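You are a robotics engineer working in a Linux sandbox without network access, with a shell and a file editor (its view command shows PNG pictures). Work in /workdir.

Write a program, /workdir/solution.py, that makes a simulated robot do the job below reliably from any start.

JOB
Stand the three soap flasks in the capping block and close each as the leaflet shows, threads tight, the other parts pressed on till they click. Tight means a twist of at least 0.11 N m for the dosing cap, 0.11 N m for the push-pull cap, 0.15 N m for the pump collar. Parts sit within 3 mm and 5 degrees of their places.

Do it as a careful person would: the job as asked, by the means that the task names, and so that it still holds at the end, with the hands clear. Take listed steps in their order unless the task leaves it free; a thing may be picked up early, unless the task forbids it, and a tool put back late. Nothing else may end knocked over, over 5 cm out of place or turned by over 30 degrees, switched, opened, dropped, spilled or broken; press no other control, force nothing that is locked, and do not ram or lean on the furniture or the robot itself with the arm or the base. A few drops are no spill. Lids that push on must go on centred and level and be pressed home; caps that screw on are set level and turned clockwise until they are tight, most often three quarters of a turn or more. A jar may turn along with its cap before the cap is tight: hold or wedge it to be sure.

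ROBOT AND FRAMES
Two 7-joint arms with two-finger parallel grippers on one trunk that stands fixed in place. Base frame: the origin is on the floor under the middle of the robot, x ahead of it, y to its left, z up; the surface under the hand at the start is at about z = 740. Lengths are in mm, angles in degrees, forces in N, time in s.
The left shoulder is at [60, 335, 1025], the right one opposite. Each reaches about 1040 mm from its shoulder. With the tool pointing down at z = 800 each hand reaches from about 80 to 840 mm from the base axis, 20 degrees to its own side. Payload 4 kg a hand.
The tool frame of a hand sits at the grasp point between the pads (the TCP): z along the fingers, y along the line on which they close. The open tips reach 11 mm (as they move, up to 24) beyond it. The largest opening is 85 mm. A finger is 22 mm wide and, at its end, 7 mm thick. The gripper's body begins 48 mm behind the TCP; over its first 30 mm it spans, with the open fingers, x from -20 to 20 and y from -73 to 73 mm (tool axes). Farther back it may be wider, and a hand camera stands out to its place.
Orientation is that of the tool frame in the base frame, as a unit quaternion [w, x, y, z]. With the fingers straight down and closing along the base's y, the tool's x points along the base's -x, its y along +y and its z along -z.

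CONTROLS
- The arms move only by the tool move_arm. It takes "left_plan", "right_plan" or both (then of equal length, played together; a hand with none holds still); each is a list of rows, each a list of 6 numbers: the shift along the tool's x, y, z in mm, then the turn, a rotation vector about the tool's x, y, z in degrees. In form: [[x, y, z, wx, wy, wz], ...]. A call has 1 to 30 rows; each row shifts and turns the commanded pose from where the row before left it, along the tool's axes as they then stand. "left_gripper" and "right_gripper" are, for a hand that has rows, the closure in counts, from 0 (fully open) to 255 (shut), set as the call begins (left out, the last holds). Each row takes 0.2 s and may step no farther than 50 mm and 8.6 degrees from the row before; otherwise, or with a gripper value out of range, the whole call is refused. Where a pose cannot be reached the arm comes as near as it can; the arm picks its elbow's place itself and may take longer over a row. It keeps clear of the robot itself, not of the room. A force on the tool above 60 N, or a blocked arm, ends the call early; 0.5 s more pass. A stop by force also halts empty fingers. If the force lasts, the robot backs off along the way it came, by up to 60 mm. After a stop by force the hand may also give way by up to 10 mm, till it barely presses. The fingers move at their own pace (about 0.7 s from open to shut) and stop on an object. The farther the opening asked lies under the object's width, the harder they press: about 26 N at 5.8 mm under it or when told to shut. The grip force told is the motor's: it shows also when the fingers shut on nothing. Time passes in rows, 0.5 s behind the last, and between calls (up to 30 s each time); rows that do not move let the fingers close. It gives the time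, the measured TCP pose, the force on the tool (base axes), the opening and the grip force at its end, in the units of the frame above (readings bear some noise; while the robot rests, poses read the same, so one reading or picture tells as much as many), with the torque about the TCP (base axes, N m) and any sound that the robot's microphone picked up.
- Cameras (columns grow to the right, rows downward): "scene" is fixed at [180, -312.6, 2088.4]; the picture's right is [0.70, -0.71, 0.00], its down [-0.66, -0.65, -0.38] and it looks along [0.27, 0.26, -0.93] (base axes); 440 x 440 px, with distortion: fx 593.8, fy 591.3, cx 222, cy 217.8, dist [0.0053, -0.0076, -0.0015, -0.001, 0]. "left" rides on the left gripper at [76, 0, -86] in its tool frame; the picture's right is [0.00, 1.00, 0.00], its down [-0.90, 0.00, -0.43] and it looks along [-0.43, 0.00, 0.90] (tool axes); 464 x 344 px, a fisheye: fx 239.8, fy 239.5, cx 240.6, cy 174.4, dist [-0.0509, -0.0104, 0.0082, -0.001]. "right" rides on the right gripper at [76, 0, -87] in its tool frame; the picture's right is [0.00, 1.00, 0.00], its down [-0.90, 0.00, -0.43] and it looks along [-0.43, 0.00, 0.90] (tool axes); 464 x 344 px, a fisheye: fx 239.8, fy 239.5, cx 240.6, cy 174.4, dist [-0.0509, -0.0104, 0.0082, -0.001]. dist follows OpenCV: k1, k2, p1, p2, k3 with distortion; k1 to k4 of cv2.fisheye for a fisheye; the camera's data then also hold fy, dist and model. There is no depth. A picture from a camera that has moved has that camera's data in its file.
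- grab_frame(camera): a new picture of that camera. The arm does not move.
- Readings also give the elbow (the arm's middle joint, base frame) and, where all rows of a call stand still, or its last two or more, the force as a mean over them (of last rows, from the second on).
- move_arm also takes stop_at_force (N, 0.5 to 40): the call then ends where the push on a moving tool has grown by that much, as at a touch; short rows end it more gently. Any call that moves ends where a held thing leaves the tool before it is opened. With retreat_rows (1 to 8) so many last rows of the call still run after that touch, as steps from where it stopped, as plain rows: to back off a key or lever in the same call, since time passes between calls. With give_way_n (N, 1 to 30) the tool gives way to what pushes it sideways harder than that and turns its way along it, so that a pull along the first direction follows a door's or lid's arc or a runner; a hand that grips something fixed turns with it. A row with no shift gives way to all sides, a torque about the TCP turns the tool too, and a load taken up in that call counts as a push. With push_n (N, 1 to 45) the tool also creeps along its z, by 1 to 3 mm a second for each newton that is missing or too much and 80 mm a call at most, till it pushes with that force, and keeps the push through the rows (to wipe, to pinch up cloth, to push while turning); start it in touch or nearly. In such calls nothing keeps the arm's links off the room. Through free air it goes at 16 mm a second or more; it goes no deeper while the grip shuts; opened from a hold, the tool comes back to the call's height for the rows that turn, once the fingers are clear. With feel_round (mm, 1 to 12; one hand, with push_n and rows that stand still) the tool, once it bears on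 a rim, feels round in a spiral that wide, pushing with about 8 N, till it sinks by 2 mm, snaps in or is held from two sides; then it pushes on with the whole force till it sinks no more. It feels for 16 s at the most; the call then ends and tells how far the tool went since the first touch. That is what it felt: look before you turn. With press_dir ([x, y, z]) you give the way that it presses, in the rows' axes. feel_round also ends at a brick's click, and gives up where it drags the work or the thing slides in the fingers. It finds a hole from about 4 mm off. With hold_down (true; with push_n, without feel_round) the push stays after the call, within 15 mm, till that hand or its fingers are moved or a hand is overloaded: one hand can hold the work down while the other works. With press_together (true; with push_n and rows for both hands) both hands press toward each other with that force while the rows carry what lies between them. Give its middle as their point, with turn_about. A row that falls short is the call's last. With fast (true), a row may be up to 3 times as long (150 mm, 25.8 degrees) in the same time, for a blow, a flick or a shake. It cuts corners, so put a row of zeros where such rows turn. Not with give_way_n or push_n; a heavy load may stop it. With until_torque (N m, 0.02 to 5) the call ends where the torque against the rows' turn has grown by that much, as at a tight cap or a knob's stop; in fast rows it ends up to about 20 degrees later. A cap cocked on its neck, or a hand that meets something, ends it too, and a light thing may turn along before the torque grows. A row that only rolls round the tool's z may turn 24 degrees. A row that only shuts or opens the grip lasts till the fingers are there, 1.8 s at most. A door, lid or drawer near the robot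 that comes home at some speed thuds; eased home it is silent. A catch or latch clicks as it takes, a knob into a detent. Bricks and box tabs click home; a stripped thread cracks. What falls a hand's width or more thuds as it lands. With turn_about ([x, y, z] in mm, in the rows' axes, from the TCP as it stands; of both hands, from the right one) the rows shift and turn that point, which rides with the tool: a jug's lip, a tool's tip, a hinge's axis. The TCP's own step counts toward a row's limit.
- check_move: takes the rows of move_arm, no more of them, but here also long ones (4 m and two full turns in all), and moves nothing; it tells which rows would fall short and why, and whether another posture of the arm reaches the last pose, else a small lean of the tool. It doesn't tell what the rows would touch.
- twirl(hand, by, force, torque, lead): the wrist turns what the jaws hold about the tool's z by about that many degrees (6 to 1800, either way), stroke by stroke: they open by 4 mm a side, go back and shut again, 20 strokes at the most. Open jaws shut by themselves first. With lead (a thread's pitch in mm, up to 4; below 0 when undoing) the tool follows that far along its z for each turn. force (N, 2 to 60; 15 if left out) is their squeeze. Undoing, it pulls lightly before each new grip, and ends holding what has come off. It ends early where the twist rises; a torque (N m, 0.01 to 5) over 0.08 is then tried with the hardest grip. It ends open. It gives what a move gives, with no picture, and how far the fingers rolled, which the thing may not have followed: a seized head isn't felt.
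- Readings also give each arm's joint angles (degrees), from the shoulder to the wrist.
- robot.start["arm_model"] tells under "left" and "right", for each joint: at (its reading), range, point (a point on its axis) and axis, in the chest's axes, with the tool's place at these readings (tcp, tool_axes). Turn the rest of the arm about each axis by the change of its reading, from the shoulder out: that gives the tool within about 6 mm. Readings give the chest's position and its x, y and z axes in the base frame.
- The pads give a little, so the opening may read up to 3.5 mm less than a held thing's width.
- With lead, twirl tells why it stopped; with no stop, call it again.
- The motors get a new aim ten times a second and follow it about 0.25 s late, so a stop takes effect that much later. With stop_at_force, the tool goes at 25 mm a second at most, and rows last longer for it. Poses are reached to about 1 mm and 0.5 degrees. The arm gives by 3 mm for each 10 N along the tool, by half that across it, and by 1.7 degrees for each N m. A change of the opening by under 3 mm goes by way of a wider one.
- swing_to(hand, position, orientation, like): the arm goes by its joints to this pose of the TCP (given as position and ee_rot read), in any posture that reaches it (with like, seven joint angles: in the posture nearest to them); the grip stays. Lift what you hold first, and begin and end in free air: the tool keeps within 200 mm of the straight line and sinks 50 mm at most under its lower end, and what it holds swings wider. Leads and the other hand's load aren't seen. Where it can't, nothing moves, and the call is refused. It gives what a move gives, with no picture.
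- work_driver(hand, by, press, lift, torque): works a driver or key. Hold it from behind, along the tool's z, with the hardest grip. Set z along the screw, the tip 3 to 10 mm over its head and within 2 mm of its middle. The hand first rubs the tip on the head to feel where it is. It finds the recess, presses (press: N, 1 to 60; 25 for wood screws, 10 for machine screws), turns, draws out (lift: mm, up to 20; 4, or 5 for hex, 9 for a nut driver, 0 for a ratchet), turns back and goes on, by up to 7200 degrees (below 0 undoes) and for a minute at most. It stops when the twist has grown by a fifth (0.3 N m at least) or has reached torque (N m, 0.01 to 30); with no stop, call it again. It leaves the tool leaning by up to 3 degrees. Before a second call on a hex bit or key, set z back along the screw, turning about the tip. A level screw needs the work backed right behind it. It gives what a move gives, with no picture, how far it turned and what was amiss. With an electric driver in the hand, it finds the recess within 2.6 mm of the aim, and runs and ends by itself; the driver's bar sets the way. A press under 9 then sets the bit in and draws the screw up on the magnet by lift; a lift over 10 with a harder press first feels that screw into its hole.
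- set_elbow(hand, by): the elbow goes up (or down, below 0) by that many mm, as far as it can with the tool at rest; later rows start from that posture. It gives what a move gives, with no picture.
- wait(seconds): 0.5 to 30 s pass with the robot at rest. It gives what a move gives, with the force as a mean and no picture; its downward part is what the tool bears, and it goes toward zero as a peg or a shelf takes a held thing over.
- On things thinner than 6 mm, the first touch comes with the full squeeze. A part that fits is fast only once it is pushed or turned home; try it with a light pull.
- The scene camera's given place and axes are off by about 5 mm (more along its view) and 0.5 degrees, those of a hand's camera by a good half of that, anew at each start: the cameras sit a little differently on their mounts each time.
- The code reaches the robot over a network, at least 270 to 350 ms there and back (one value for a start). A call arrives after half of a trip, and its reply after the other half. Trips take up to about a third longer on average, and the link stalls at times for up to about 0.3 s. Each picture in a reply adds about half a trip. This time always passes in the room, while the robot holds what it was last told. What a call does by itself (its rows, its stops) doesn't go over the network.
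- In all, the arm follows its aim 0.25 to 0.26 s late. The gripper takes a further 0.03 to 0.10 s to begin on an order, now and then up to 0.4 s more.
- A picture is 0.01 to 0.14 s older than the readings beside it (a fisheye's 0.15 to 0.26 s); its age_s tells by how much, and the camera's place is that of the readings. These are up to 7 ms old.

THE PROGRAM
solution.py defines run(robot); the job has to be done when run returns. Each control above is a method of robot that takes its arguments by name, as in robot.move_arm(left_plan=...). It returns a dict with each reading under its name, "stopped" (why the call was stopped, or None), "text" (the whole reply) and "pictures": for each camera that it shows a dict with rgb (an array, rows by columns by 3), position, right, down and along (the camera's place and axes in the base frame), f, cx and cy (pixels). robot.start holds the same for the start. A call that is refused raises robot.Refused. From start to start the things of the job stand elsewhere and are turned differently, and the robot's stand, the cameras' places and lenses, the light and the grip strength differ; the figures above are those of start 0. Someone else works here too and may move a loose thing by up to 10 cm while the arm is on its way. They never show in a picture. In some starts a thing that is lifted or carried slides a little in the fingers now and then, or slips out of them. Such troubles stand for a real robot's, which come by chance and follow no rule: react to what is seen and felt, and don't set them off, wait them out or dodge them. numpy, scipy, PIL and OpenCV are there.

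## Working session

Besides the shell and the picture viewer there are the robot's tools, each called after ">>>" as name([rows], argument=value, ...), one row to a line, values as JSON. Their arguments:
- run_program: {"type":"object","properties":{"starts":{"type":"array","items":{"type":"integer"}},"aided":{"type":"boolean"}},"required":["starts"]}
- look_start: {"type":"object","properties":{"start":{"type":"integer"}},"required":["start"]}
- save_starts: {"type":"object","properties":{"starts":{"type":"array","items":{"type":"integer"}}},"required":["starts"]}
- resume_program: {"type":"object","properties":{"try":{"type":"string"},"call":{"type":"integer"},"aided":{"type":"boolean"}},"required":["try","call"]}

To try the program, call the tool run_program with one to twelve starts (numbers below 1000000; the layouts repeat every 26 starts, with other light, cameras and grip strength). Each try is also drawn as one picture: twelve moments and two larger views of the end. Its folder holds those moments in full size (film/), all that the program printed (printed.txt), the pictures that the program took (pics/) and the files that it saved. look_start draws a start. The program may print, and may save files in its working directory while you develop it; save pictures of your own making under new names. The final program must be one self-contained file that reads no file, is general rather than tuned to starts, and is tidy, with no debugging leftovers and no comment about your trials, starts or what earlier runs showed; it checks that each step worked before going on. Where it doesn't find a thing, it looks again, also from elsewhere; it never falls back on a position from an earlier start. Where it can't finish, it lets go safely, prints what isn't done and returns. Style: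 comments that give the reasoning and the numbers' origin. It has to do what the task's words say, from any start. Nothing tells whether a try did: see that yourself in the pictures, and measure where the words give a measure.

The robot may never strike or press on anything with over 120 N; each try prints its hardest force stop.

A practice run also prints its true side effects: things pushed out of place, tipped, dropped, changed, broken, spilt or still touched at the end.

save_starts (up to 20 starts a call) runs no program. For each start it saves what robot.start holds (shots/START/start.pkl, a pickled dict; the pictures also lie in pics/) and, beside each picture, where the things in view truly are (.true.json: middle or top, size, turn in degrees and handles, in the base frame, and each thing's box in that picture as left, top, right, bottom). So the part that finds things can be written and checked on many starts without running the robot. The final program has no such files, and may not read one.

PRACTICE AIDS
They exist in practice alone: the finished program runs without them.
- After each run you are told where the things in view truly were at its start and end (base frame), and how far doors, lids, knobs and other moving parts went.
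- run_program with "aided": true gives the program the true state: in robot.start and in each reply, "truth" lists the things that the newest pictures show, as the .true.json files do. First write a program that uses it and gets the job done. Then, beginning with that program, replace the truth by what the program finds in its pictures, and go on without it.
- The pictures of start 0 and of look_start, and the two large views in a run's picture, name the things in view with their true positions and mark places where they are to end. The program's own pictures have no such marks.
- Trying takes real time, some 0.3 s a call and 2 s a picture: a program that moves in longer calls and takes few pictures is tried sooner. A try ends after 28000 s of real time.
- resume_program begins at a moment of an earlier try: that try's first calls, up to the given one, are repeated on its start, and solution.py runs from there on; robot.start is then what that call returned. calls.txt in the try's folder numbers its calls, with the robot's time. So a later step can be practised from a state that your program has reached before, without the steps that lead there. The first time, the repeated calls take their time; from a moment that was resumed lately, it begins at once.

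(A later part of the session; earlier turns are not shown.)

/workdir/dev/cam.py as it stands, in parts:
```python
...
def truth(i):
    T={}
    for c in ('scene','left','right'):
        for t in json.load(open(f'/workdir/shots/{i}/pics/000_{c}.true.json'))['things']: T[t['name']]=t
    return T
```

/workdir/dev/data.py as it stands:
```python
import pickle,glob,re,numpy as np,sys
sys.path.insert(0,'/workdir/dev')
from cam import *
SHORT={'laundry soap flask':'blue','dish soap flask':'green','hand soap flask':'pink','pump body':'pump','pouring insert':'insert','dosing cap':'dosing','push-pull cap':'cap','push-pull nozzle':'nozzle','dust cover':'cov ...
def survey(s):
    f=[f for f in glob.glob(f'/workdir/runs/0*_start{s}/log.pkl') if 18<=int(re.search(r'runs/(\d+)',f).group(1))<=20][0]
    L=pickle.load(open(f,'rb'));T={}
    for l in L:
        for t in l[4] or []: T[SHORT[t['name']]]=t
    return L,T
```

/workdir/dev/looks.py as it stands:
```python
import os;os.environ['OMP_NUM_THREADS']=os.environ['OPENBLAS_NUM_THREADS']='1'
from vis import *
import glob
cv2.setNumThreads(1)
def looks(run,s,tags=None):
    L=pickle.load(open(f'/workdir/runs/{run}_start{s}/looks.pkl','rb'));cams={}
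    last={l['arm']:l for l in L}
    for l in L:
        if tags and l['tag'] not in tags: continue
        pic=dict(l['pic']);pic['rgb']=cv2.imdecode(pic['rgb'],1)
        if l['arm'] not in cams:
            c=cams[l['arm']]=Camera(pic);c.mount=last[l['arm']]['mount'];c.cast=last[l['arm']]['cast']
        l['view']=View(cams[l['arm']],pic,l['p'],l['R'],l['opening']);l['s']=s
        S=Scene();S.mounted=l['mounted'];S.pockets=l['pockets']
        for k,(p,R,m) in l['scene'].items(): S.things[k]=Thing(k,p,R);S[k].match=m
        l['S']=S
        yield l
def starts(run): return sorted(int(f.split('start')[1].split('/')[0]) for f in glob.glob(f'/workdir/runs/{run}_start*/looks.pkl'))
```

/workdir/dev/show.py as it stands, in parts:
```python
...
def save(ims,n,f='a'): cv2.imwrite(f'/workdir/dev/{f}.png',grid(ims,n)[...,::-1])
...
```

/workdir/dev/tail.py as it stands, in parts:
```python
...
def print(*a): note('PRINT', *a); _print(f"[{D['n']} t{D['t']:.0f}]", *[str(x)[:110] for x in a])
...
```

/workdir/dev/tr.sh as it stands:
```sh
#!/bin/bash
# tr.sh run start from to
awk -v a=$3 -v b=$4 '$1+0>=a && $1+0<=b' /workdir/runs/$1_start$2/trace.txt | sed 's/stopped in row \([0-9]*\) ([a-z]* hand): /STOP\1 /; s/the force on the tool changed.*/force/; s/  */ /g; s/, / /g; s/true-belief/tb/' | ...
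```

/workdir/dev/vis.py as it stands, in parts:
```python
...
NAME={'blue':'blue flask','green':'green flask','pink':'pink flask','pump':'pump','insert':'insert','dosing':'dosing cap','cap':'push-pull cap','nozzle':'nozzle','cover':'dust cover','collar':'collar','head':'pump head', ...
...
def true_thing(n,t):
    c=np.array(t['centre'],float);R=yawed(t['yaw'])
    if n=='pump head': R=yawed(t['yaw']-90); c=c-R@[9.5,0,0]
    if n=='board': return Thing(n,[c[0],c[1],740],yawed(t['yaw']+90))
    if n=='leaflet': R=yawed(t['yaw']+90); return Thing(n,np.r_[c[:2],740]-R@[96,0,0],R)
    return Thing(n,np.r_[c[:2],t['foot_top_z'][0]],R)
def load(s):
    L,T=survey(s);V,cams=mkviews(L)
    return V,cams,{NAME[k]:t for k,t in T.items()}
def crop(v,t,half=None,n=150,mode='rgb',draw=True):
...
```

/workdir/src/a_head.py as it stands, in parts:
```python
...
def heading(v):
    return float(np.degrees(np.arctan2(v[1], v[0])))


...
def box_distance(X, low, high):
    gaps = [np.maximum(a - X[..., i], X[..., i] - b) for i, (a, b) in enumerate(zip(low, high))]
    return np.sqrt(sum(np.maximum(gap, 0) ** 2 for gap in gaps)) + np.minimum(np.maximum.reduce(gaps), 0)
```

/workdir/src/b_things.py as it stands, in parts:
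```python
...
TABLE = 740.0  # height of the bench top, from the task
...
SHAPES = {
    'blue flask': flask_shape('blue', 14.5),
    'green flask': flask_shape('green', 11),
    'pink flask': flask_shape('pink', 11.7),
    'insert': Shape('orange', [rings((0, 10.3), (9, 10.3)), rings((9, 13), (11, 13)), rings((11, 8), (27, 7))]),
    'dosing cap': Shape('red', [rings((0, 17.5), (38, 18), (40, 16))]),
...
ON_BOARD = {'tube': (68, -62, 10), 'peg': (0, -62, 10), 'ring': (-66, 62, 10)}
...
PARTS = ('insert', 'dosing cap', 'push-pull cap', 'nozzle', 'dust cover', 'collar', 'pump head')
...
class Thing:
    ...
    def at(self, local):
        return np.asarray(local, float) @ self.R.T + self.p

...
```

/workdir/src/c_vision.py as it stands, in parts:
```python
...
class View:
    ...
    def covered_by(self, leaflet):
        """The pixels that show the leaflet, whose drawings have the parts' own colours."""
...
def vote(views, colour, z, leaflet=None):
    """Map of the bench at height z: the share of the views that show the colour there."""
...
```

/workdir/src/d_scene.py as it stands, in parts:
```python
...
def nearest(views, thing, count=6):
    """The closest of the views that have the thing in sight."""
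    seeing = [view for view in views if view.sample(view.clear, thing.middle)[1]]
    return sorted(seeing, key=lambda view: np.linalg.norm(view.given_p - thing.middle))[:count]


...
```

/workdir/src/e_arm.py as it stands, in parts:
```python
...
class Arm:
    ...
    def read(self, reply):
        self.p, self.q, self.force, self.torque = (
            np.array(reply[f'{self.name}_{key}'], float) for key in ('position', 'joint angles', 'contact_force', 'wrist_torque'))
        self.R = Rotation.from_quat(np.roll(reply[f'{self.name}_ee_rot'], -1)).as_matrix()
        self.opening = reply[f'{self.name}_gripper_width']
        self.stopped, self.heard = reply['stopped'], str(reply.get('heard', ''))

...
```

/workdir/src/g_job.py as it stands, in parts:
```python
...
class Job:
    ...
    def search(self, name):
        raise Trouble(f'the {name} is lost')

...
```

View /workdir/dev/b.png

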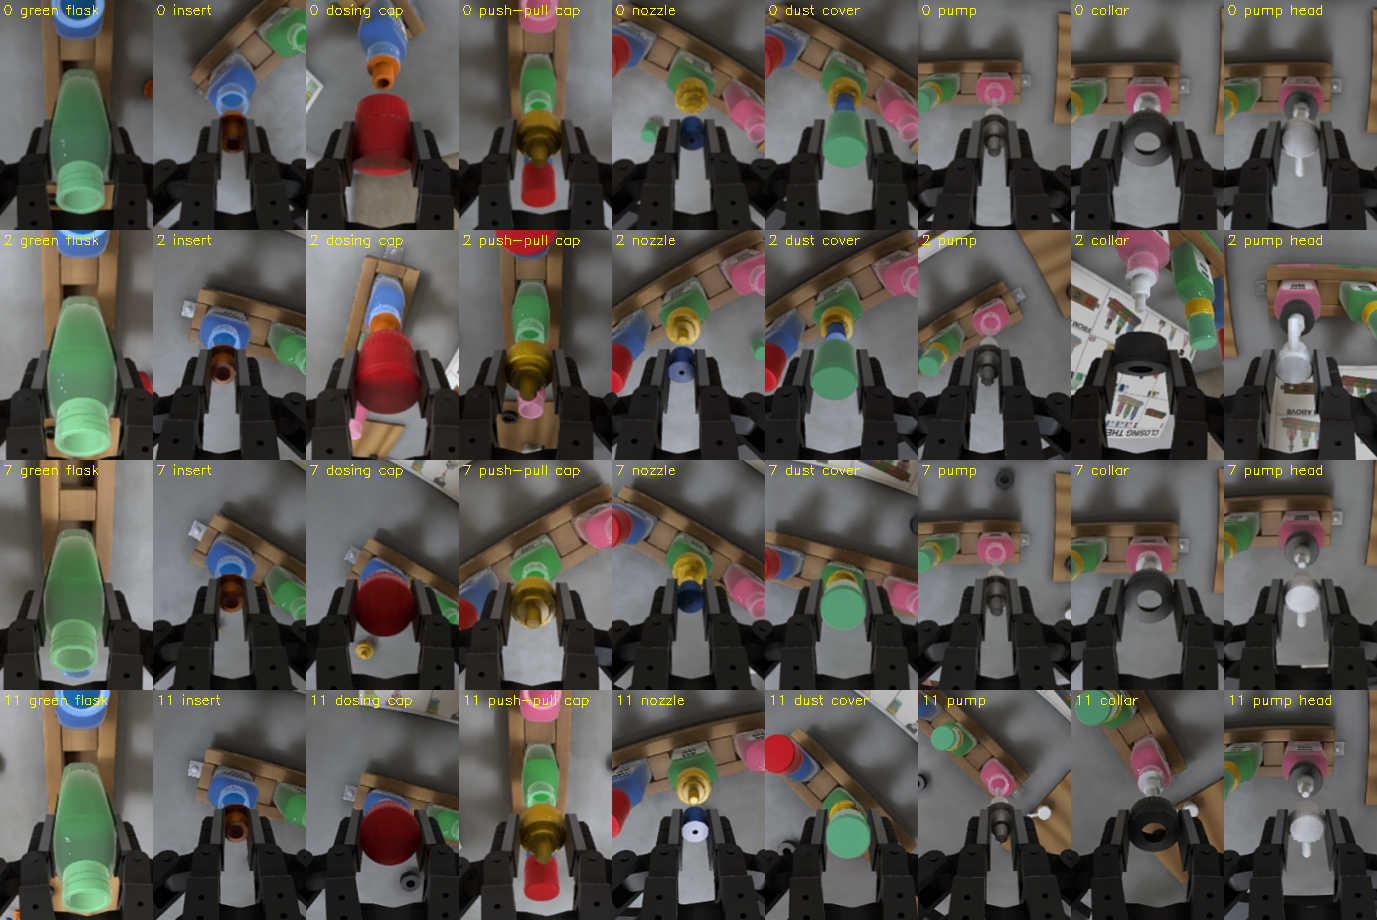

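View /workdir/dev/a.png

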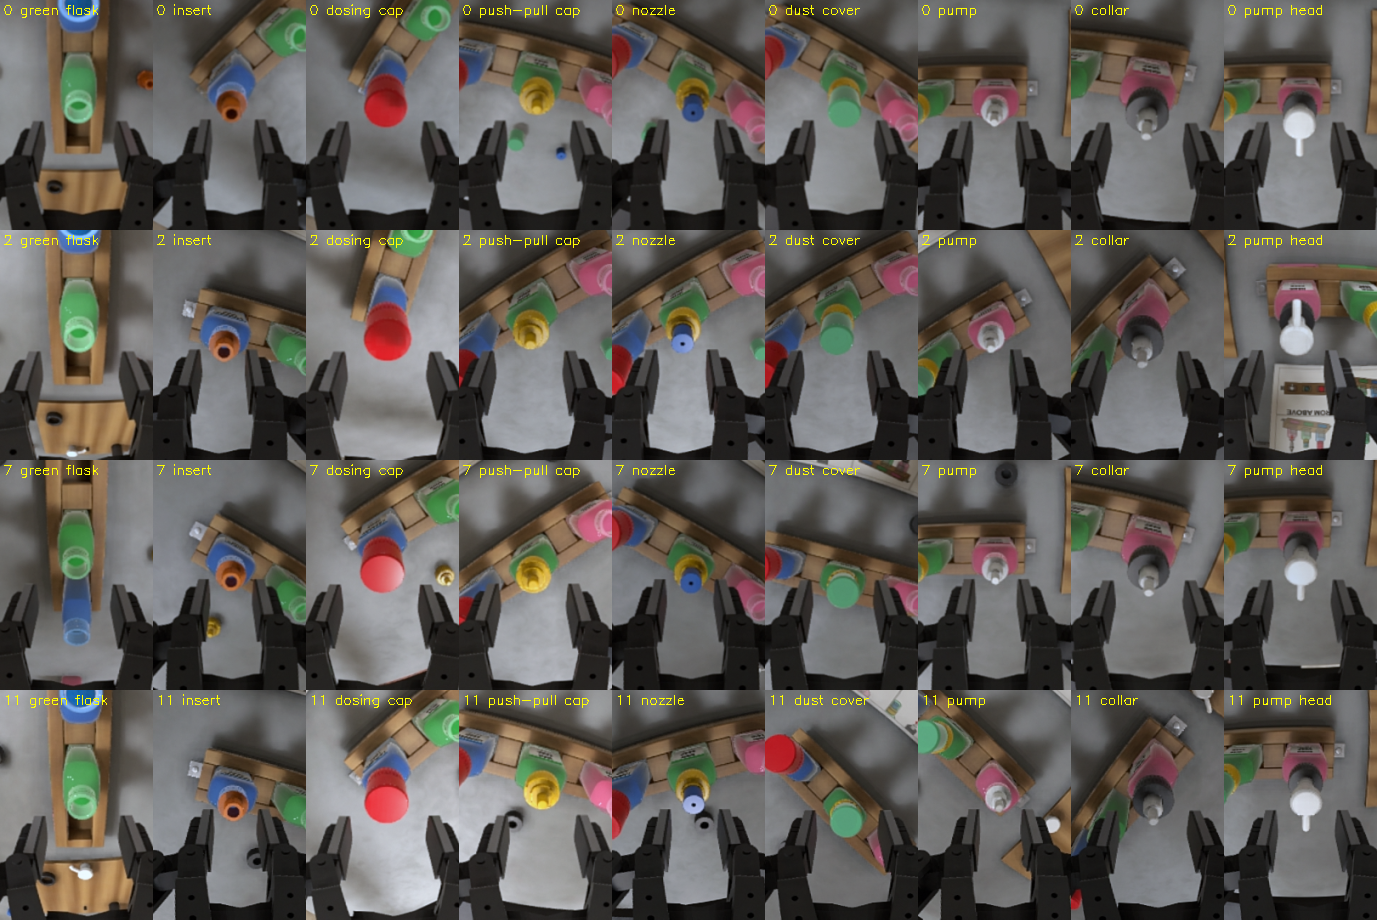

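```bash
cd /workdir && grep -n "MOUNT green" runs/021_start16/trace.txt; dev/tr.sh 021 16 56 82 140; echo; dev/tr.sh 021 8 0 999 140 | grep -A14 "MOUNT pump head" | head -16; echo; grep -h "LOOK check_load" runs/021_*/trace.txt | sed 's/.*check_load //; s/true-belief.*tool//' | awk '{gsub(/[\[\]]/," "); print}' | python3 -c "
import sys,re
for l in sys.stdin:
    n=re.findall(r'-?\d+\.?\d*',l);x=list(map(float,n))
    if max(map(abs,x[:3]))>1.7 or x[3]>2: print(l.strip())"
```

```text
58:58 t157 == MOUNT green flask
75:71 t189 == MOUNT green flask
56 t155 . mo l set_opening<release 1 [610.2 185.3 831.4] e [0. 0. 0.] F [-0.8 0.1 0.3] Tz 0.01 w 47.5 0.0 
57 t157 . mo l rise<let_go 5 [610.3 185.2 917.4] e [ 0.1 -0.1 0.7] F [0.4 -0.2 -0.3] Tz -0.01 w 47.5 0.1 
58 t157 LOOK mount blue flask tb [-0.2 -1.1 0. ] tool [ 1.1 0.2 -0. ] tilt 0 yaw 89.0 foot 748.0
58 t157 == MOUNT green flask
58 t157 PICK green flask left lean 0/0 cost 2 open 48 from [484.4 350.1 740. ] tilt 0 to [611.7 100.2 748. ] held [ 0. 0. 82.1]
59 t162 . mo l set_opening<pick 1 [610.4 185.1 917.1] e [ 0.2 -0.2 0.4] F [-0.9 0.2 0.2] Tz 0.02 w 47.5 0.0 
60 t167 . sw l travel<pick 0 [484.2 350.5 908.5] e [-0.2 0.4 0.5] F [0.1 0.2 -0.1] Tz -0.02 w 47.5 0.1 
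61 t167 LOOK pick green flask tb [ 0.6 -1.1 -0. ] tool [0.4 1.2 0. ] tilt 0 yaw 5.0 foot 740.0
61 t167 TRACK green flask match 0.49 ('err' array([0.9 0.1 0. ]))
62 t169 . sw l pick<fetch 0 [485.8 349.1 893.3] e [-0.1 -0. 0.3] F [-0.3 0.3 0.1] Tz -0.01 w 47.5 0.0 
63 t173 . mo l pick<fetch 18 [485.9 349.8 823.3] e [-0. 0.7 1.2] F [0.6 0.0 0.2] Tz 0.02 w 47.5 0.0 
64 t175 . mo l set_opening<grip 1 [485.9 349.6 823.4] e [-0. 0.5 1.3] F [-0.1 -0.2 0.1] Tz 0.01 w 33.8 21.9 
65 t176 . mo l rise<pick 5 [485.5 349.5 909.5] e [-0.4 0.4 1.5] F [0.8 0.3 -1.8] Tz 0.01 w 21.8 21.9 
66 t178 . sw l travel<set_on 0 [485.3 349.4 980.5] e [-0.2 -0.1 0.5] F [-2.0 0.5 -1.9] Tz -0.02 w 21.8 22.0 
67 t183 . sw l travel<set_on 0 [611.7 99.8 979.5] e [-0. -0.3 -0.5] F [0.3 -0.2 -1.3] Tz 0.01 w 21.8 21.6 
68 t185 . sw l travel<set_on 0 [607.7 68.7 891.4] e [ -4. -31.4 7.1] F [1.1 -32.6 2.9] Tz -0.21 w 21.2 21.9 
69 t185 LOOK check_load green flask tb [ 2.2 52.5 0.9] tool [-52.4 -0.5 -3.8] tilt 99 yaw 89.0 foot 833.0
70 t186 . sw l set_on<mount 0 [605.5 69.3 864.0] e [ -6.2 -30.8 0.7] F [0.2 -33.5 -4.3] Tz -0.14 w 20.7 21.7 
71 t189 . mo l set_on<mount 21 [612.4 101.2 849.7] e [ 0.7 1.1 26.4] F [0.2 0.7 0.3] Tz -0.02 w 0.0 15.4 thud STOP9 the held thing left the 
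71 t189 PRINT green flask: the green flask slipped out of the fingers; trying again
71 t189 == MOUNT green flask
71 t189 PICK green flask left lean 0/0 cost 2 open 48 from [485.9 349.1 740. ] tilt 0 to [611.7 100.2 748. ] held [ 0. 0. 82.1]
72 t195 . mo l set_opening<pick 1 [612.5 101.1 850.0] e [ 0.1 -0.1 0.3] F [-0.8 0.3 0.0] Tz -0.01 w 47.9 0.2 
73 t197 . sw l travel<pick 0 [612.0 101.2 940.0] e [-0.5 0.1 0. ] F [0.1 -0.4 0.0] Tz -0.01 w 47.9 0.1 
74 t201 . sw l travel<pick 0 [486.0 349.1 908.5] e [ 0.1 -0. 0.5] F [-0.1 -0.5 0.7] Tz 0.0 w 47.9 0.0 
75 t201 LOOK pick green flask tb [ 24.1 -195.1 -0. ] tool [ 3.7 196.5 0. ] tilt 0 yaw 31.0 foot 740.0
75 t201 TRACK green flask None None
76 t204 . mo l set_opening<close_ups 1 [486.1 349.0 908.2] e [ 0.2 -0.1 0.2] F [0.1 0.1 0.3] Tz 0.01 w 84.6 0.0 
77 t208 . sw l travel<close_ups 0 [473.4 396.8 964.2] e [0.1 0.6 0.5] F [-0.2 -0.5 -0.1] Tz 0.02 w 84.6 0.1 
78 t208 LOOK close_ups green flask tb [ 24.1 -195.1 -0. ] tool [-176.3 -27.9 82.4] tilt 0 yaw 31.0 foot 740.0
79 t210 . mo l set_opening<close_ups 1 [473.4 396.5 963.9] e [0.1 0.3 0.2] F [0.3 -0.4 -0.7] Tz 0.0 w 84.6 0.0 
80 t216 . sw l travel<close_ups 0 [437.1 349.4 963.9] e [-0.1 0.3 0.2] F [0.6 1.0 0.4] Tz 0.02 w 84.6 0.1 
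81 t216 LOOK close_ups green flask tb [ 24.1 -195.1 -0. ] tool [ -21.5 -195.1 10.1] tilt 0 yaw 31.0 foot 740.0
82 t217 . mo l set_opening<close_ups 1 [437.0 349.3 963.8] e [-0.2 0.2 0.1] F [-0.4 0.0 -0.5] Tz -0.02 w 84.6 0.0 

276 t625 == MOUNT pump head
276 t625 PICK pump head right lean 12/12 cost 13 open 40 from [ 518.2 -296.3 740. ] tilt 0 to [659.5 15.4 887. ] held [-6.3 0. 38.6]
277 t628 . mo r set_opening<pick 1 [400.0 -350.1 1070.4] e [ 0. -0.1 0.4] F [-0.5 -1.1 0.5] Tz 0.01 w 39.7 0.1 
278 t631 . sw l park<travel 0 [615.7 37.7 1020.8] e [ 0.3 -0.5 0.8] F [0.0 0.4 0.6] Tz 0.0 w 46.4 0.1 
279 t634 . sw l park<travel 0 [399.3 479.8 1070.6] e [-0.7 -0.2 0.6] F [0.1 0.6 -0.7] Tz 0.02 w 46.4 0.0 
280 t645 . sw r travel<pick 0 [518.3 -298.3 814.2] e [-0.1 -0.1 0.4] F [-0.5 -0.1 -0.5] Tz 0.02 w 39.7 0.1 
281 t645 LOOK pick pump head tb [ 1.3 -1.2 -0. ] tool [-1.3 1.2 -0.3] tilt 0 yaw 3.0 foot 740.0
281 t645 TRACK pump head match 0.51 ('err' array([-0.3 2.5 0. ]))
281 t645 FIXTRACK pump head
282 t646 . sw r pick<fetch 0 [519.3 -299.4 798.2] e [-0.3 0. -0.6] F [-1.4 -0.4 -0.9] Tz 0.01 w 39.7 0.1 
283 t648 . mo r pick<fetch 5 [519.3 -299.2 778.3] e [-0.3 0.2 -0.8] F [0.0 0.4 -0.6] Tz -0.01 w 39.7 0.0 
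284 t650 . mo r set_opening<grip 1 [519.1 -299.1 778.2] e [-0.5 0.3 -0.9] F [0.2 0.4 -0.2] Tz 0.01 w 26.2 39.9 
285 t651 . mo r rise<pick 2 [520.6 -300.1 815.4] e [ 1. -0.7 1.6] F [0.4 -0.2 0.4] Tz 0.01 w 26.2 39.8 
286 t653 . sw r travel<set_on 0 [520.5 -300.4 900.4] e [-0.1 -0.3 0.4] F [-0.9 -0.6 0.0] Tz -0.01 w 26.2 40.0 
287 t659 . sw r travel<set_on 0 [650.2 -66.5 945.4] e [ -7.6 -81.9 -16.9] F [-1.1 0.4 0.9] Tz -0.01 w 0.0 32.1 thud stopped (right hand): th
--

pump    1.8 -0.8  1.4  tilt 0 yaw -43.0 foot 892.0
pump   2.7 0.3 0.7  tilt 0 yaw -55.0 foot 893.0
pump   2.3 0.1 0.5  tilt 0 yaw -58.0 foot 893.0
green flask   -52.4  -0.5  -3.8  tilt 99 yaw 89.0 foot 833.0
pink flask   -2.2  0.2  0.3  tilt 1 yaw -90.0 foot 800.0
insert   -2.   1.1  0.1  tilt 1 yaw -169.0 foot 893.0
pump head   1.8 0.5 0.3  tilt 0 yaw -90.0 foot 924.0
insert   -1.8  0.2 -0.6  tilt 0 yaw 137.0 foot 893.0
dust cover    2.2  0.6 -0.3  tilt 0 yaw -44.0 foot 919.0
insert   -2.9  0.8 -0.5  tilt 0 yaw -112.0 foot 893.0
pump   2.  0.1 0.3  tilt 0 yaw -82.0 foot 893.0
green flask   -1.9 -0.1 11.2  tilt 0 yaw 90.0 foot 789.0
green flask   2.4 0.3 0.6  tilt 0 yaw 91.0 foot 801.0
pink flask   -1.8 -0.3  5.3  tilt 1 yaw 90.0 foot 795.0
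```

```bash
cd /workdir && cat > dev/o.py <<'EOF'
import re,glob,numpy as np
for s in (0,6,7,12,16,19,2,4):
    L=open(f'/workdir/runs/021_start{s}/trace.txt').read().split('\n');name=None;out=''
    for l in L:
        if 'BLOCK' in l: print(s,l[7:])
        if 'MOUNT' in l:
            name=l.split('MOUNT ')[1]
            if out: print('  ',out)
            out=''
        if name and 'flask' in name:
            if 'LOOK check_load' in l: out=name[:2]+' '+re.sub(r' +',' ',l.split('true-belief')[1].split('tool')[0])+'yaw'+l.split('yaw')[1][:6]+': '
            if 'sw' in l and 'set_on<mount' in l: p=eval(re.search(r'\[.*?\]',l).group(0))
            if 'mo' in l and 'set_on<mount' in l and 'stopped' in l:
                q=eval(re.search(r'\[.*?\]',l).group(0));out+=f'({p[0]-[610,660,710][int((p[0]-585)//50)]:.1f},{p[1]:.1f}→{q[2]-858.1:.0f}) '
            if 'LOOK mount' in l: out+=' end '+re.sub(r' +',' ',l.split('true-belief')[1].split('tool')[0])+l.split('yaw')[1][:6]
EOF
python dev/o.py | cut -c1-260
```

```text
0 BLOCK [612.1 100.3 740. ] -0.11411975706237994
   bl  [-0.1 -0.1 -0.3] yaw -89.0: (2.4,186.1→-4) (3.8,187.0→0) (2.7,188.1→-2) (1.0,185.7→-27)  end  [ 0.4 -0.3 0. ]  -89.0
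   gr  [0.7 1.1 0.1] yaw -91.0: (2.1,100.7→-10) (3.8,100.6→1) (1.8,102.1→-6) (0.9,100.2→-27)  end  [0.4 0.3 0. ]  -91.0
   pi  [-0. 1. 0.2] yaw 90.0 : (2.0,16.7→-5) (3.0,16.8→-3) (2.0,18.4→-3) (0.2,16.1→-27)  end  [-0.5 0.6 0. ]  90.0 
6 BLOCK [661.3 100.4 740. ] -0.03407193162209361
   bl  [-0.4 0.1 -0.9] yaw -91.0: (1.8,185.3→-9) (2.9,184.9→-5) (1.6,186.5→-26)  end  [0.6 0.9 0. ]  -91.0
   gr  [-0.5 0.7 -0.4] yaw -90.0: (1.5,102.7→-12) (2.9,102.5→-2) (1.6,104.4→-14)  end  [-0.4 -0.6 0. ]  -90.0
   pi  [-0.3 0.7 -0.1] yaw 91.0 : (1.1,16.7→-5) (2.9,16.3→-6) (0.9,18.1→-4) (-0.2,16.9→-28)  end  [0.3 0.5 0. ]  91.0 
7 BLOCK [661.9  -0.7 740. ] -0.20490648401463019
   bl  [-0.6 -0.1 0.2] yaw -91.0: (1.8,82.6→-4) (4.1,82.7→0) (2.1,84.5→-11) (0.7,83.0→-5) (2.1,81.3→-2) (4.5,84.8→1) (-0.1,85.3→-26)  end  [-0.8 -0.4 0. ]  -91.0
   gr  [ 0. 1.9 -11.2] yaw 90.0 : (1.1,0.1→-13) (1.9,-0.2→4) (1.2,0.7→-13) (0.3,0.1→-13) (1.2,-0.6→-13) (2.5,0.7→4) (1.2,1.1→-13) (0.3,-0.8→-13) (2.4,-2.4→4) 
   gr  [-0.3 -2.4 -0.6] yaw 91.0 : (1.3,-0.4→-3) (3.6,-0.9→-2) (1.8,0.9→-17)  end  [ 0.1 -1.2 0. ]  90.0 
   pi  [ 0.3 -0.5 -5.6] yaw 90.0 : (1.7,-82.4→-22)  end  [ 0.3 -0.1 0. ]  90.0 
12 BLOCK [661.4  50.  740. ] 0.0221274343547516
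   bl  [ 0.7 0.9 -1. ] yaw -91.0: (1.5,136.9→-27)  end  [0.2 0.2 0. ]  -91.0
   gr  [ 0.5 -1. 0.3] yaw 90.0 : (1.3,50.7→-4) (3.0,51.0→-1) (1.7,52.7→-4) (-0.1,50.8→-19)  end  [ 1.2 -0.8 0. ]  90.0 
   pi  [ 0. -1.7 0.2] yaw -89.0: (1.4,-33.8→-26)  end  [ 0.6 -1.2 0. ]  -89.0
16 BLOCK [611.7 100.2 740. ] -0.18524480502858387
   bl  [ 0. -0.3 -0. ] yaw 89.0 : (2.1,184.9→-5) (3.5,185.1→-1) (1.6,186.5→-10) (0.7,184.4→-27)  end  [-0.2 -1.1 0. ]  89.0 
   gr  [ 2.2 52.5 0.9] yaw 89.0 : (-4.5,69.3→-8) 
   gr  [-0.5 1. 0.4] yaw 90.0 : (1.3,99.3→-27)  end  [0.1 1.2 0. ]  90.0 
   pi  [-0.2 2.3 -0.3] yaw -90.0: (1.5,15.7→-4) (2.9,15.9→-1) (1.8,17.8→1) (-0.5,15.5→-4) (1.3,15.1→-20)  end  [-0.3 1.2 0. ]  -93.0
19 BLOCK [661.9  50.5 740. ] -0.31216113526831246
   bl  [-0. -0.7 0.2] yaw 89.0 : (2.3,132.8→-10) (4.5,133.3→-2) (2.7,134.3→-1) (0.4,133.0→-26)  end  [-0.9 0.1 0. ]  89.0 
   gr  [ 0.3 -0.9 -0.9] yaw -93.0: (1.5,53.1→-10) (3.8,52.8→-2) (1.8,55.2→-4) (0.1,52.6→-27)  end  [-0.4 -0.9 0. ]  -92.0
   pi  [ 0.1 0.4 -0.7] yaw 90.0 : (1.3,-32.4→-28)  end  [ 0.4 -0.2 0. ]  90.0 
2 BLOCK [611.1  -0.6 740. ] -0.06456598959574328
   bl  [ 0.5 -0.3 -0. ] yaw -91.0: (0.7,80.9→-27)  end  [0.1 0.1 0. ]  -91.0
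   gr  [ 0.3 -1.5 -0.6] yaw 90.0 : (1.5,-1.3→-26)  end  [0.5 0.5 0. ]  90.0 
   pi  [ 0.3 0.3 -0.4] yaw -93.0: (0.8,-84.9→-26)  end  [0.6 0.9 0. ]  -93.0
4 BLOCK [710.9  -0.9 740. ] -0.2721287486028701
   bl  [-0.1 -0.4 -1. ] yaw 89.0 : (1.6,85.5→-21)  end  [-0.7 0.2 0. ]  92.0 
   gr  [-0.1 -1. 0.5] yaw 89.0 : (1.3,1.5→-27)  end  [ 0.5 -0.7 0. ]  89.0 
   pi  [ 0.4 -0.4 0.7] yaw 90.0 : (0.5,-86.2→-27)  end  [0.4 0.8 0. ]  90.0 
```

```bash
cd /workdir/dev && time python ev1.py 2>&1 | cut -c1-400
```

```text
0:611.7,100.3,-0.1,m0.79 1:660.8,100.7,-0.2,m0.77 2:610.6,-0.2,-0.1,m0.68 3:661.4,0.2,-0.4,m0.78 4:710.7,-0.6,-0.2,m0.72 5:660.3,49.5,-0.3,m0.76 6:660.7,100.6,-0.0,m0.60 7:661.9,-0.5,-0.3,m0.80 8:660.4,100.5,-0.1,m0.65 9:610.9,49.5,-0.1,m0.65 10:660.7,50.7,-0.2,m0.74 11:610.6,-0.6,-0.2,m0.72 12:661.2,50.2,-0.1,m0.69 13:661.2,100.5,-0.2,m0.61 14:611.2,99.2,-0.1,m0.65 15:611.3,99.8,-0.1,m0.76 16:611
leaflet        mean [ 6.55 -1.2   0.  ] sd [2.62 2.68 0.  ] yaw 0.2 1.1 match 0.30 0.47
    BAD leaflet 1 [127. 288.   0.] -19 m0.12 tilt 0 0
    BAD leaflet 8 [ 81. 326.   0.] -45 m0.23 tilt 0 0
    BAD leaflet 9 [159. 417.   0.] -33 m0.26 tilt 0 0
    BAD leaflet 15 [17.  4.  0.] -2 m0.43 tilt 0 0
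board          mean [ 0.1  -0.06 -0.  ] sd [0.49 0.59 0.  ] yaw -0.1 0.2 match 0.42 0.62
blue flask     mean [-0.46  0.45  0.  ] sd [0.67 0.58 0.  ] yaw -0.0 1.3 match 0.34 0.54
green flask    mean [-0.54  0.45  0.  ] sd [0.64 0.56 0.  ] yaw 0.3 1.7 match 0.30 0.45
pink flask     mean [-0.41  0.31  0.  ] sd [0.73 0.55 0.  ] yaw 0.2 1.3 match 0.39 0.55
insert         mean [ 0.1  0.1 -0. ] sd [0.76 0.48 0.  ] yaw 0.0 0.0 match 0.61 0.84
    BAD insert 10 [-1.  0. -2.] 0 m0.80 tilt 108 97
dosing cap     mean [ 0.04  0.06 -0.06] sd [0.6  0.69 0.23] yaw 0.0 0.0 match 0.59 0.88
push-pull cap  mean [-0.09 -0.   -0.13] sd [0.53 0.51 0.22] yaw 0.0 0.0 match 0.66 0.86
    BAD push-pull cap 6 [  8.  -0. -11.] 0 m0.91 tilt 0 108
    BAD push-pull cap 9 [ -2.  -1. -16.] 0 m0.87 tilt 0 174
    BAD push-pull cap 14 [ -1.   2. -15.] 0 m0.84 tilt 14 175
nozzle         mean [-0.08  0.09  0.  ] sd [0.47 0.71 0.  ] yaw 0.0 0.0 match 0.84 0.92
    BAD nozzle 9 [-2. -1.  3.] 0 m0.86 tilt 0 11
    BAD nozzle 13 [  6.  -3. -10.] 0 m0.45 tilt 0 0
    BAD nozzle 14 [ -5.  -1. -10.] 0 m0.47 tilt 0 0
    BAD nozzle 17 [-0.  1.  1.] 0 m0.95 tilt 89 103
dust cover     mean [-0.46  0.46 -0.04] sd [0.56 0.58 0.21] yaw 0.0 0.0 match 0.38 0.65
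    BAD dust cover 6 [-1.  3.  5.] 0 m0.64 tilt 0 25
    BAD dust cover 12 [-1.  3.  6.] 0 m0.54 tilt 0 33
    BAD dust cover 21 [-0.  1.  2.] 0 m0.38 tilt 0 118
collar         mean [ 0.63  0.06 -0.  ] sd [1.   0.93 0.  ] yaw 0.0 0.0 match 0.60 0.80
    BAD collar 6 [ 2.  0. -4.] 0 m0.68 tilt 0 12
    BAD collar 9 [ 2. -1. -4.] 0 m0.63 tilt 0 25
    BAD collar 13 [ 4.  0. -4.] 0 m0.59 tilt 0 27
    BAD collar 17 [ 1. -2. -5.] 0 m0.64 tilt 22 0
pump head      mean [-0.68  0.36 -0.12] sd [0.56 0.56 0.22] yaw -0.2 0.8 match 0.84 0.91
    BAD pump head 3 [ 0. -1.  0.] 1 m0.83 tilt 0 12
    BAD pump head 22 [-1. -2.  1.] 0 m0.83 tilt 0 11
    BAD pump 0 [ 1. -0. -0.] 90 m0.00 tilt 0 0
    BAD pump 1 [-0.  0. -0.] 90 m0.00 tilt 0 0
    BAD pump 2 [-0.  0. -0.] 90 m0.00 tilt 0 0
    BAD pump 3 [1. 0. 0.] 90 m0.00 tilt 0 0
   tilt? 1 dust cover 90 0.58 0.88 82
   tilt? 2 dust cover 0 0.52 0.55 25
   tilt? 3 dosing cap 90 0.65 0.96 93
   tilt? 3 pump head 0 0.79 0.83 12
   tilt? 6 push-pull cap 0 0.77 0.91 108
   tilt? 6 dust cover 0 0.58 0.64 25
   tilt? 6 collar 0 0.64 0.68 12
   tilt? 8 pump head 0 0.91 0.95 9
   tilt? 9 push-pull cap 0 0.83 0.87 174
   tilt? 9 nozzle 0 0.77 0.86 11
   tilt? 9 collar 0 0.57 0.63 25
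   tilt? 10 insert 108 0.63 0.80 97
   tilt? 10 dust cover 0 0.77 0.79 10
   tilt? 12 dust cover 0 0.47 0.54 33
   tilt? 13 nozzle 0 0.45 0.64 8
   tilt? 13 collar 0 0.55 0.59 27
   tilt? 13 pump head 0 0.92 0.95 14
   tilt? 14 push-pull cap 14 0.78 0.84 175
   tilt? 17 nozzle 89 0.78 0.95 103
   tilt? 17 collar 22 0.64 0.66 70
   tilt? 18 dosing cap 90 0.69 0.95 88
   tilt? 18 collar 0 0.55 0.62 92
   tilt? 19 pump head 0 0.91 0.93 9
   tilt? 21 dust cover 0 0.33 0.38 118
   tilt? 22 collar 0 0.39 0.43 90
   tilt? 22 pump head 0 0.80 0.83 11
   tilt? 23 dosing cap 90 0.44 0.94 92
   tilt? 23 push-pull cap 0 0.78 0.80 169
   tilt? 24 collar 0 0.45 0.52 90
   tilt? 25 collar 0 0.50 0.58 33
   tilt? 25 pump head 0 0.92 0.95 9
left cal err mean [ 0.07 -0.15 -0.08] sd [0.22 0.29 0.53] max [0.51 0.8  0.99]
right cal err mean [-0.06 -0.08  0.09] sd [0.38 0.39 0.52] max [0.69 0.78 1.07]
real	7m39.754s
user	14m12.831s
sys	0m1.881s
```

```bash
cd /workdir/dev && cat > o.py <<'EOF'
from vis import *
ims=[]
for s in (1,8,9,15):
    V,cams,T=load(s);g=true_thing('leaflet',T['leaflet']);print(s,g.p,heading(g.R[:,0]))
    for z in (10,120):
        v=vote(V,'paper',TABLE+z);im=np.dstack([v*255]*3).astype('u1')
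        for y in (-210,210):
            q=g.at([z*.53,y,0]);cv2.circle(im,(int((q[1]+600)/4),int((q[0]-280)/4)),3,(255,0,0),-1)
        ims.append(im[::-1,::-1])
    im=cv2.imread(f'/workdir/shots/{s}/pics/000_scene.png') if os.path.exists(f'/workdir/shots/{s}/pics/000_scene.png') else None
    if im is not None: ims.append(cv2.resize(im[...,::-1],(200,200)))
    else: ims.append(ims[-1]*0)
    best=max(V,key=lambda v:v.covered_by(g)[v.clear].mean());ims.append(cv2.resize(best.rgb.astype('u1'),(270,200)))
show.save(ims,4)
EOF
python o.py; ls ../shots/1 ../shots/1/pics; python - <<'EOF'
import pickle,numpy as np
T=pickle.load(open('/workdir/dev/truth.pkl','rb'))
print(type(T), list(T)[:3] if isinstance(T,dict) else len(T))
for s in T:
    t=T[s].get('leaflet'); print(s,t['centre'][:2],t['yaw'],end='; ')
EOF
```

```text
1 [795.76 237.32 740.  ] -11.0
8 [819.1  157.04 740.  ] 12.0
9 [768.01 110.32 740.  ] 1.0
15 [771.93 166.64 740.  ] 8.0
../shots/1:
pics
start.pkl

../shots/1/pics:
000_left.json
000_left.png
000_left.true.json
000_right.json
000_right.png
000_right.true.json
000_scene.json
000_scene.png
000_scene.true.json
<class 'dict'> [0, 1, 2]
0 [870.0, 46.0] -92.0; 1 [890.0, 219.0] -101.0; 2 [858.0, 76.0] -93.0; 3 [816.0, 69.0] -88.0; 4 [975.0, 19.0] -85.0; 5 [900.0, 102.0] -92.0; 6 [910.0, 64.0] -89.0; 7 [917.0, 26.0] -92.0; 8 [913.0, 177.0] -78.0; 9 [864.0, 112.0] -89.0; 10 [898.0, 92.0] -90.0; 11 [866.0, -35.0] -85.0; 12 [920.0, -29.0] -92.0; 13 [936.0, 120.0] -92.0; 14 [868.0, 89.0] -94.0; 15 [867.0, 180.0] -82.0; 16 [845.0, 202.0] -99.0; 17 [933.0, 10.0] -96.0; 18 [919.0, 99.0] -100.0; 19 [929.0, 31.0] -93.0; 20 [850.0, 52.0] -89.0; 21 [934.0, 36.0] -88.0; 22 [868.0, 108.0] -82.0; 23 [916.0, 81.0] -84.0; 24 [919.0, 128.0] -84.0; 25 [899.0, 224.0] -89.0; 
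```

View /workdir/dev/a.png

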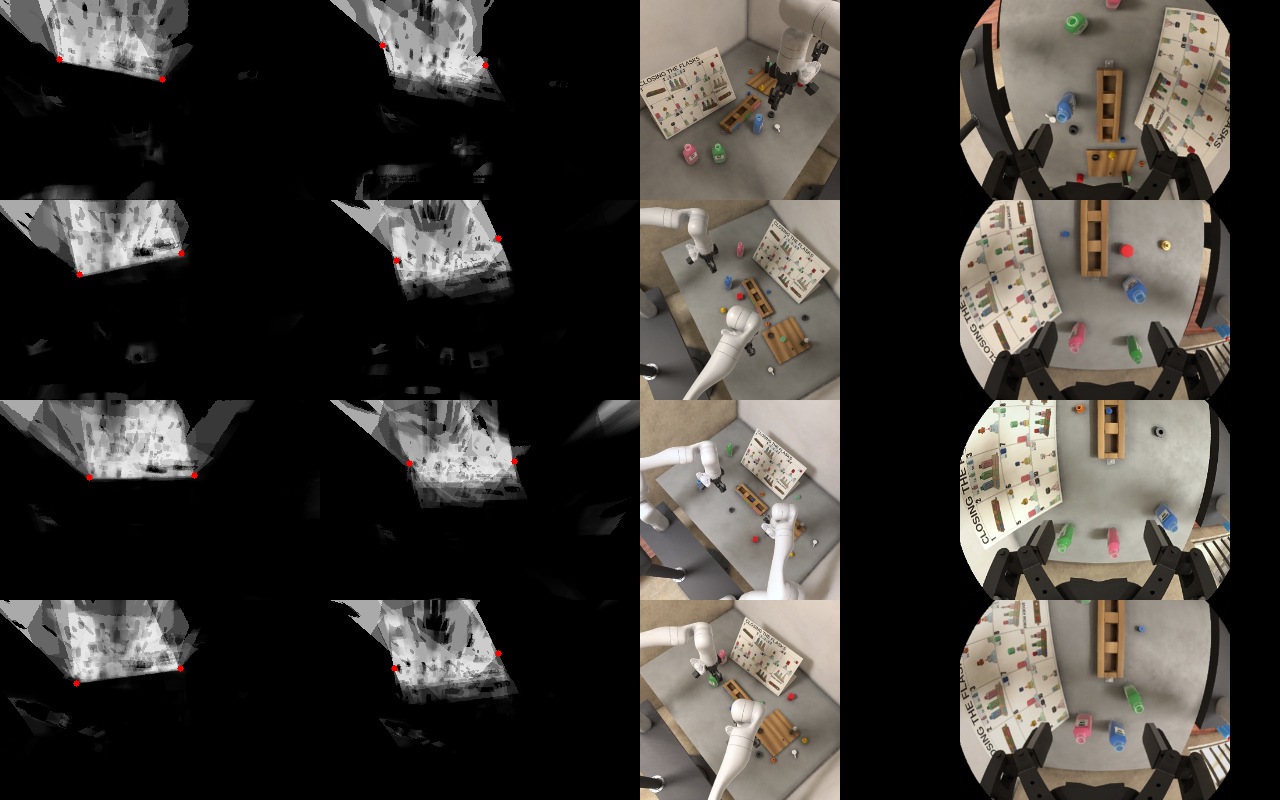

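```bash
cd /workdir/dev && cat > o.py <<'EOF'
from looks import *
for s in starts('021'):
    L=pickle.load(open(f'/workdir/runs/021_start{s}/looks.pkl','rb'));last={};picked=set()
    for l in L:
        if l['held']: picked.add(l['held'][0])
        for n,t in l['truth'].items():
            c=np.array(t['centre'])
            if n in last and n not in picked and np.linalg.norm(c-last[n][1])>3 and not (l['tag']!='pick' and l['step']==n): print(s,n,'moved',c-last[n][1],'between',last[n][0],'and',(l['n'],l['tag'],l['step']))
            last[n]=((l['n'],l['tag'],l['step']),c)
T=pickle.load(open('truth.pkl','rb'))
for s in T:
    b=true_thing('board',T[s]['board']);o=[]
    for k,n in NAME.items():
        if n in PARTS:
            t=T[s][k];c=np.array(t['centre'],float);l=(c-b.p)@b.R
            if n=='pump head': l=(true_thing(n,t).p-b.p)@b.R
            d=box_distance(l[:2],(-105,-100),(105,100))
            if abs(d)<SHAPES[n].girth+2: o.append(f"{k} d{d:.0f} z{t['foot_top_z'][0]:.0f} t{t['tilt']}")
    if o: print(s,o)
EOF
python o.py
```

```text
2 dosing cap moved [-219.  -19.    0.] between (88, 'pick', 'dosing cap') and (104, 'pick', 'dosing cap')
4 dosing cap moved [-316.  153.    0.] between (24, 'pick', 'dosing cap') and (37, 'pick', 'blue flask')
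6 dosing cap moved [-269. -109.    0.] between (25, 'pick', 'dosing cap') and (38, 'pick', 'blue flask')
8 nozzle moved [-261.  -44.    0.] between (23, 'pick', 'nozzle') and (37, 'pick', 'blue flask')
12 insert moved [-227.   -5.    0.] between (23, 'pick', 'insert') and (37, 'pick', 'pump head')
12 pump head moved [-302.  126.    0.] between (37, 'pick', 'pump head') and (52, 'pick', 'blue flask')
15 dust cover moved [-201.    9.    0.] between (23, 'pick', 'dust cover') and (37, 'pick', 'blue flask')
16 dosing cap moved [-166.  101.    0.] between (25, 'pick', 'dosing cap') and (38, 'pick', 'blue flask')
19 nozzle moved [-259.   -8.    0.] between (26, 'pick', 'nozzle') and (39, 'pick', 'blue flask')
19 pink flask moved [-346.  -75.    0.] between (87, 'pick', 'pink flask') and (100, 'pick', 'pink flask')Traceback (most recent call last):
  File "/workdir/dev/o.py", line 15, in <module>
    t=T[s][k];c=np.array(t['centre'],float);l=(c-b.p)@b.R
      ~~~~^^^
KeyError: 'dosing'
```

```bash
cd /workdir/dev && cat > o.py <<'EOF'
from looks import *
L=pickle.load(open(f'/workdir/runs/021_start4/looks.pkl','rb'))
for l in L[:32]:
    t=l['truth'].get('push-pull cap')
    print((l['n'],l['tag'][:4],l['step'][:6],t and t['centre']),end=' ')
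print()
T=pickle.load(open('truth.pkl','rb'))
print(list(T[0]))
for s in T:
    b=true_thing('board',T[s]['board']);o=[]
    for k,t in T[s].items():
        n=NAME.get(k) or {'dose':'dosing cap','pp':'push-pull cap'}.get(k,k)
        if n in PARTS:
            c=np.array(t['centre'],float);l=(c-b.p)@b.R
            if n=='pump head': l=(true_thing(n,t).p-b.p)@b.R
            d=box_distance(l[:2],(-105,-100),(105,100))
            if abs(d)<SHAPES[n].girth+2: o.append(f"{k} d{d:.0f} z{t['foot_top_z'][0]:.0f} t{t['tilt']}")
    if o: print(s,o)
EOF
python o.py; cat ../runs/021_start4/printed.txt
```

```text
(4, 'over', '', [531.0, -295.0, 758.0]) (6, 'over', '', [531.0, -295.0, 758.0]) (8, 'over', '', [531.0, -295.0, 758.0]) (10, 'over', '', [531.0, -295.0, 758.0]) (14, 'over', '', [531.0, -295.0, 758.0]) (16, 'over', '', [531.0, -295.0, 758.0]) (18, 'over', '', [531.0, -295.0, 758.0]) (20, 'over', '', [531.0, -295.0, 758.0]) (24, 'pick', 'dosing', [531.0, -295.0, 758.0]) (37, 'pick', 'blue f', [531.0, -295.0, 758.0]) (43, 'chec', 'blue f', [531.0, -295.0, 758.0]) (48, 'moun', 'blue f', [531.0, -295.0, 758.0]) (51, 'pick', 'green ', [531.0, -295.0, 758.0]) (58, 'chec', 'green ', [531.0, -295.0, 758.0]) (63, 'moun', 'green ', [531.0, -295.0, 758.0]) (67, 'pick', 'pink f', [531.0, -295.0, 758.0]) (74, 'chec', 'pink f', [531.0, -295.0, 758.0]) (79, 'moun', 'pink f', [531.0, -295.0, 758.0]) (83, 'pick', 'insert', [531.0, -295.0, 758.0]) (90, 'chec', 'insert', [531.0, -295.0, 758.0]) (95, 'moun', 'insert', [531.0, -295.0, 758.0]) (99, 'pick', 'dosing', [531.0, -295.0, 758.0]) (106, 'chec', 'dosing', [531.0, -295.0, 758.0]) (147, 'moun', 'dosing', [531.0, -295.0, 758.0]) (151, 'pick', 'push-p', None) (154, 'clos', 'push-p', [590.0, -278.0, 758.0]) (157, 'clos', 'push-p', [590.0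, -278.0, 758.0]) (160, 'clos', 'push-p', [590.0, -278.0, 758.0]) (163, 'pick', 'push-p', [590.0, -278.0, 758.0]) (170, 'chec', 'push-p', [710.0, -1.0, 911.0]) (215, 'moun', 'push-p', [711.0, 1.0, 871.0]) (219, 'pick', 'nozzle', [711.0, 1.0, 871.0]) 
['blue flask', 'green flask', 'pink flask', 'pump', 'insert', 'dosing cap', 'push-pull cap', 'nozzle', 'dust cover', 'collar', 'pump head', 'board', 'leaflet']
1 ['push-pull cap d-14 z750 t0']
5 ['dosing cap d-14 z750 t0']
10 ['pump head d-9 z750 t0']
11 ['pump head d-9 z750 t0']
13 ['nozzle d-1 z750 t0']
14 ['nozzle d-1 z750 t0']
17 ['dust cover d-2 z750 t0', 'collar d14 z740 t22']
18 ['push-pull cap d-3 z750 t0']
20 ['insert d14 z740 t0']
22 ['collar d-5 z750 t0']
24 ['dosing cap d-2 z750 t0', 'pump head d-2 z750 t0']
[160 t409] search push-pull cap [59.1 18.2 -0. ] tilt 0
```

```bash
cd /workdir/dev && cat > o.py <<'EOF'
from looks import *
T=pickle.load(open('truth.pkl','rb'))
for s in T:
    b=true_thing('board',T[s]['board']);o=[]
    for n,t in T[s].items():
        if n in PARTS:
            c=np.array(t['centre'],float);l=(c-b.p)@b.R
            if n=='pump head': l=(true_thing(n,t).p-b.p)@b.R
            d={k:np.linalg.norm(l[:2]-v[:2])-SHAPES[k].girth-SHAPES[n].girth for k,v in ON_BOARD.items()};k=min(d,key=d.get)
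            if t['foot_top_z'][0] not in(740,750) or t['tilt']>1 or d[k]<6: o.append(f"{n} {k}{d[k]:.0f} z{t['foot_top_z']} t{t['tilt']}")
    if o: print(s,o)
ims=[]
for s,n in ((6,'push-pull cap'),(9,'push-pull cap'),(14,'push-pull cap'),(17,'collar'),(13,'nozzle')):
    V,cams,T=load(s);g=true_thing(n,T[n])
    ims+=[crop(v,g,40,n=150,draw=False) for v in nearest(V,g,8)][:6]
show.save(ims,6)
EOF
python o.py
```

```text
1 ['dust cover tube52 z[737.0, 770.0] t90']
3 ['dosing cap tube68 z[737.0, 778.0] t90']
9 ['nozzle ring204 z[748.0, 766.0] t0']
10 ['insert ring43 z[731.0, 771.0] t108']
14 ['push-pull cap ring74 z[739.0, 783.0] t14']
17 ['nozzle peg119 z[736.0, 760.0] t89', 'collar tube25 z[740.0, 769.0] t22']
18 ['dosing cap peg60 z[737.0, 778.0] t90']
22 ['dosing cap peg-14 z[750.0, 790.0] t0', 'collar ring1 z[750.0, 768.0] t0']
23 ['dosing cap ring51 z[737.0, 778.0] t90']
```

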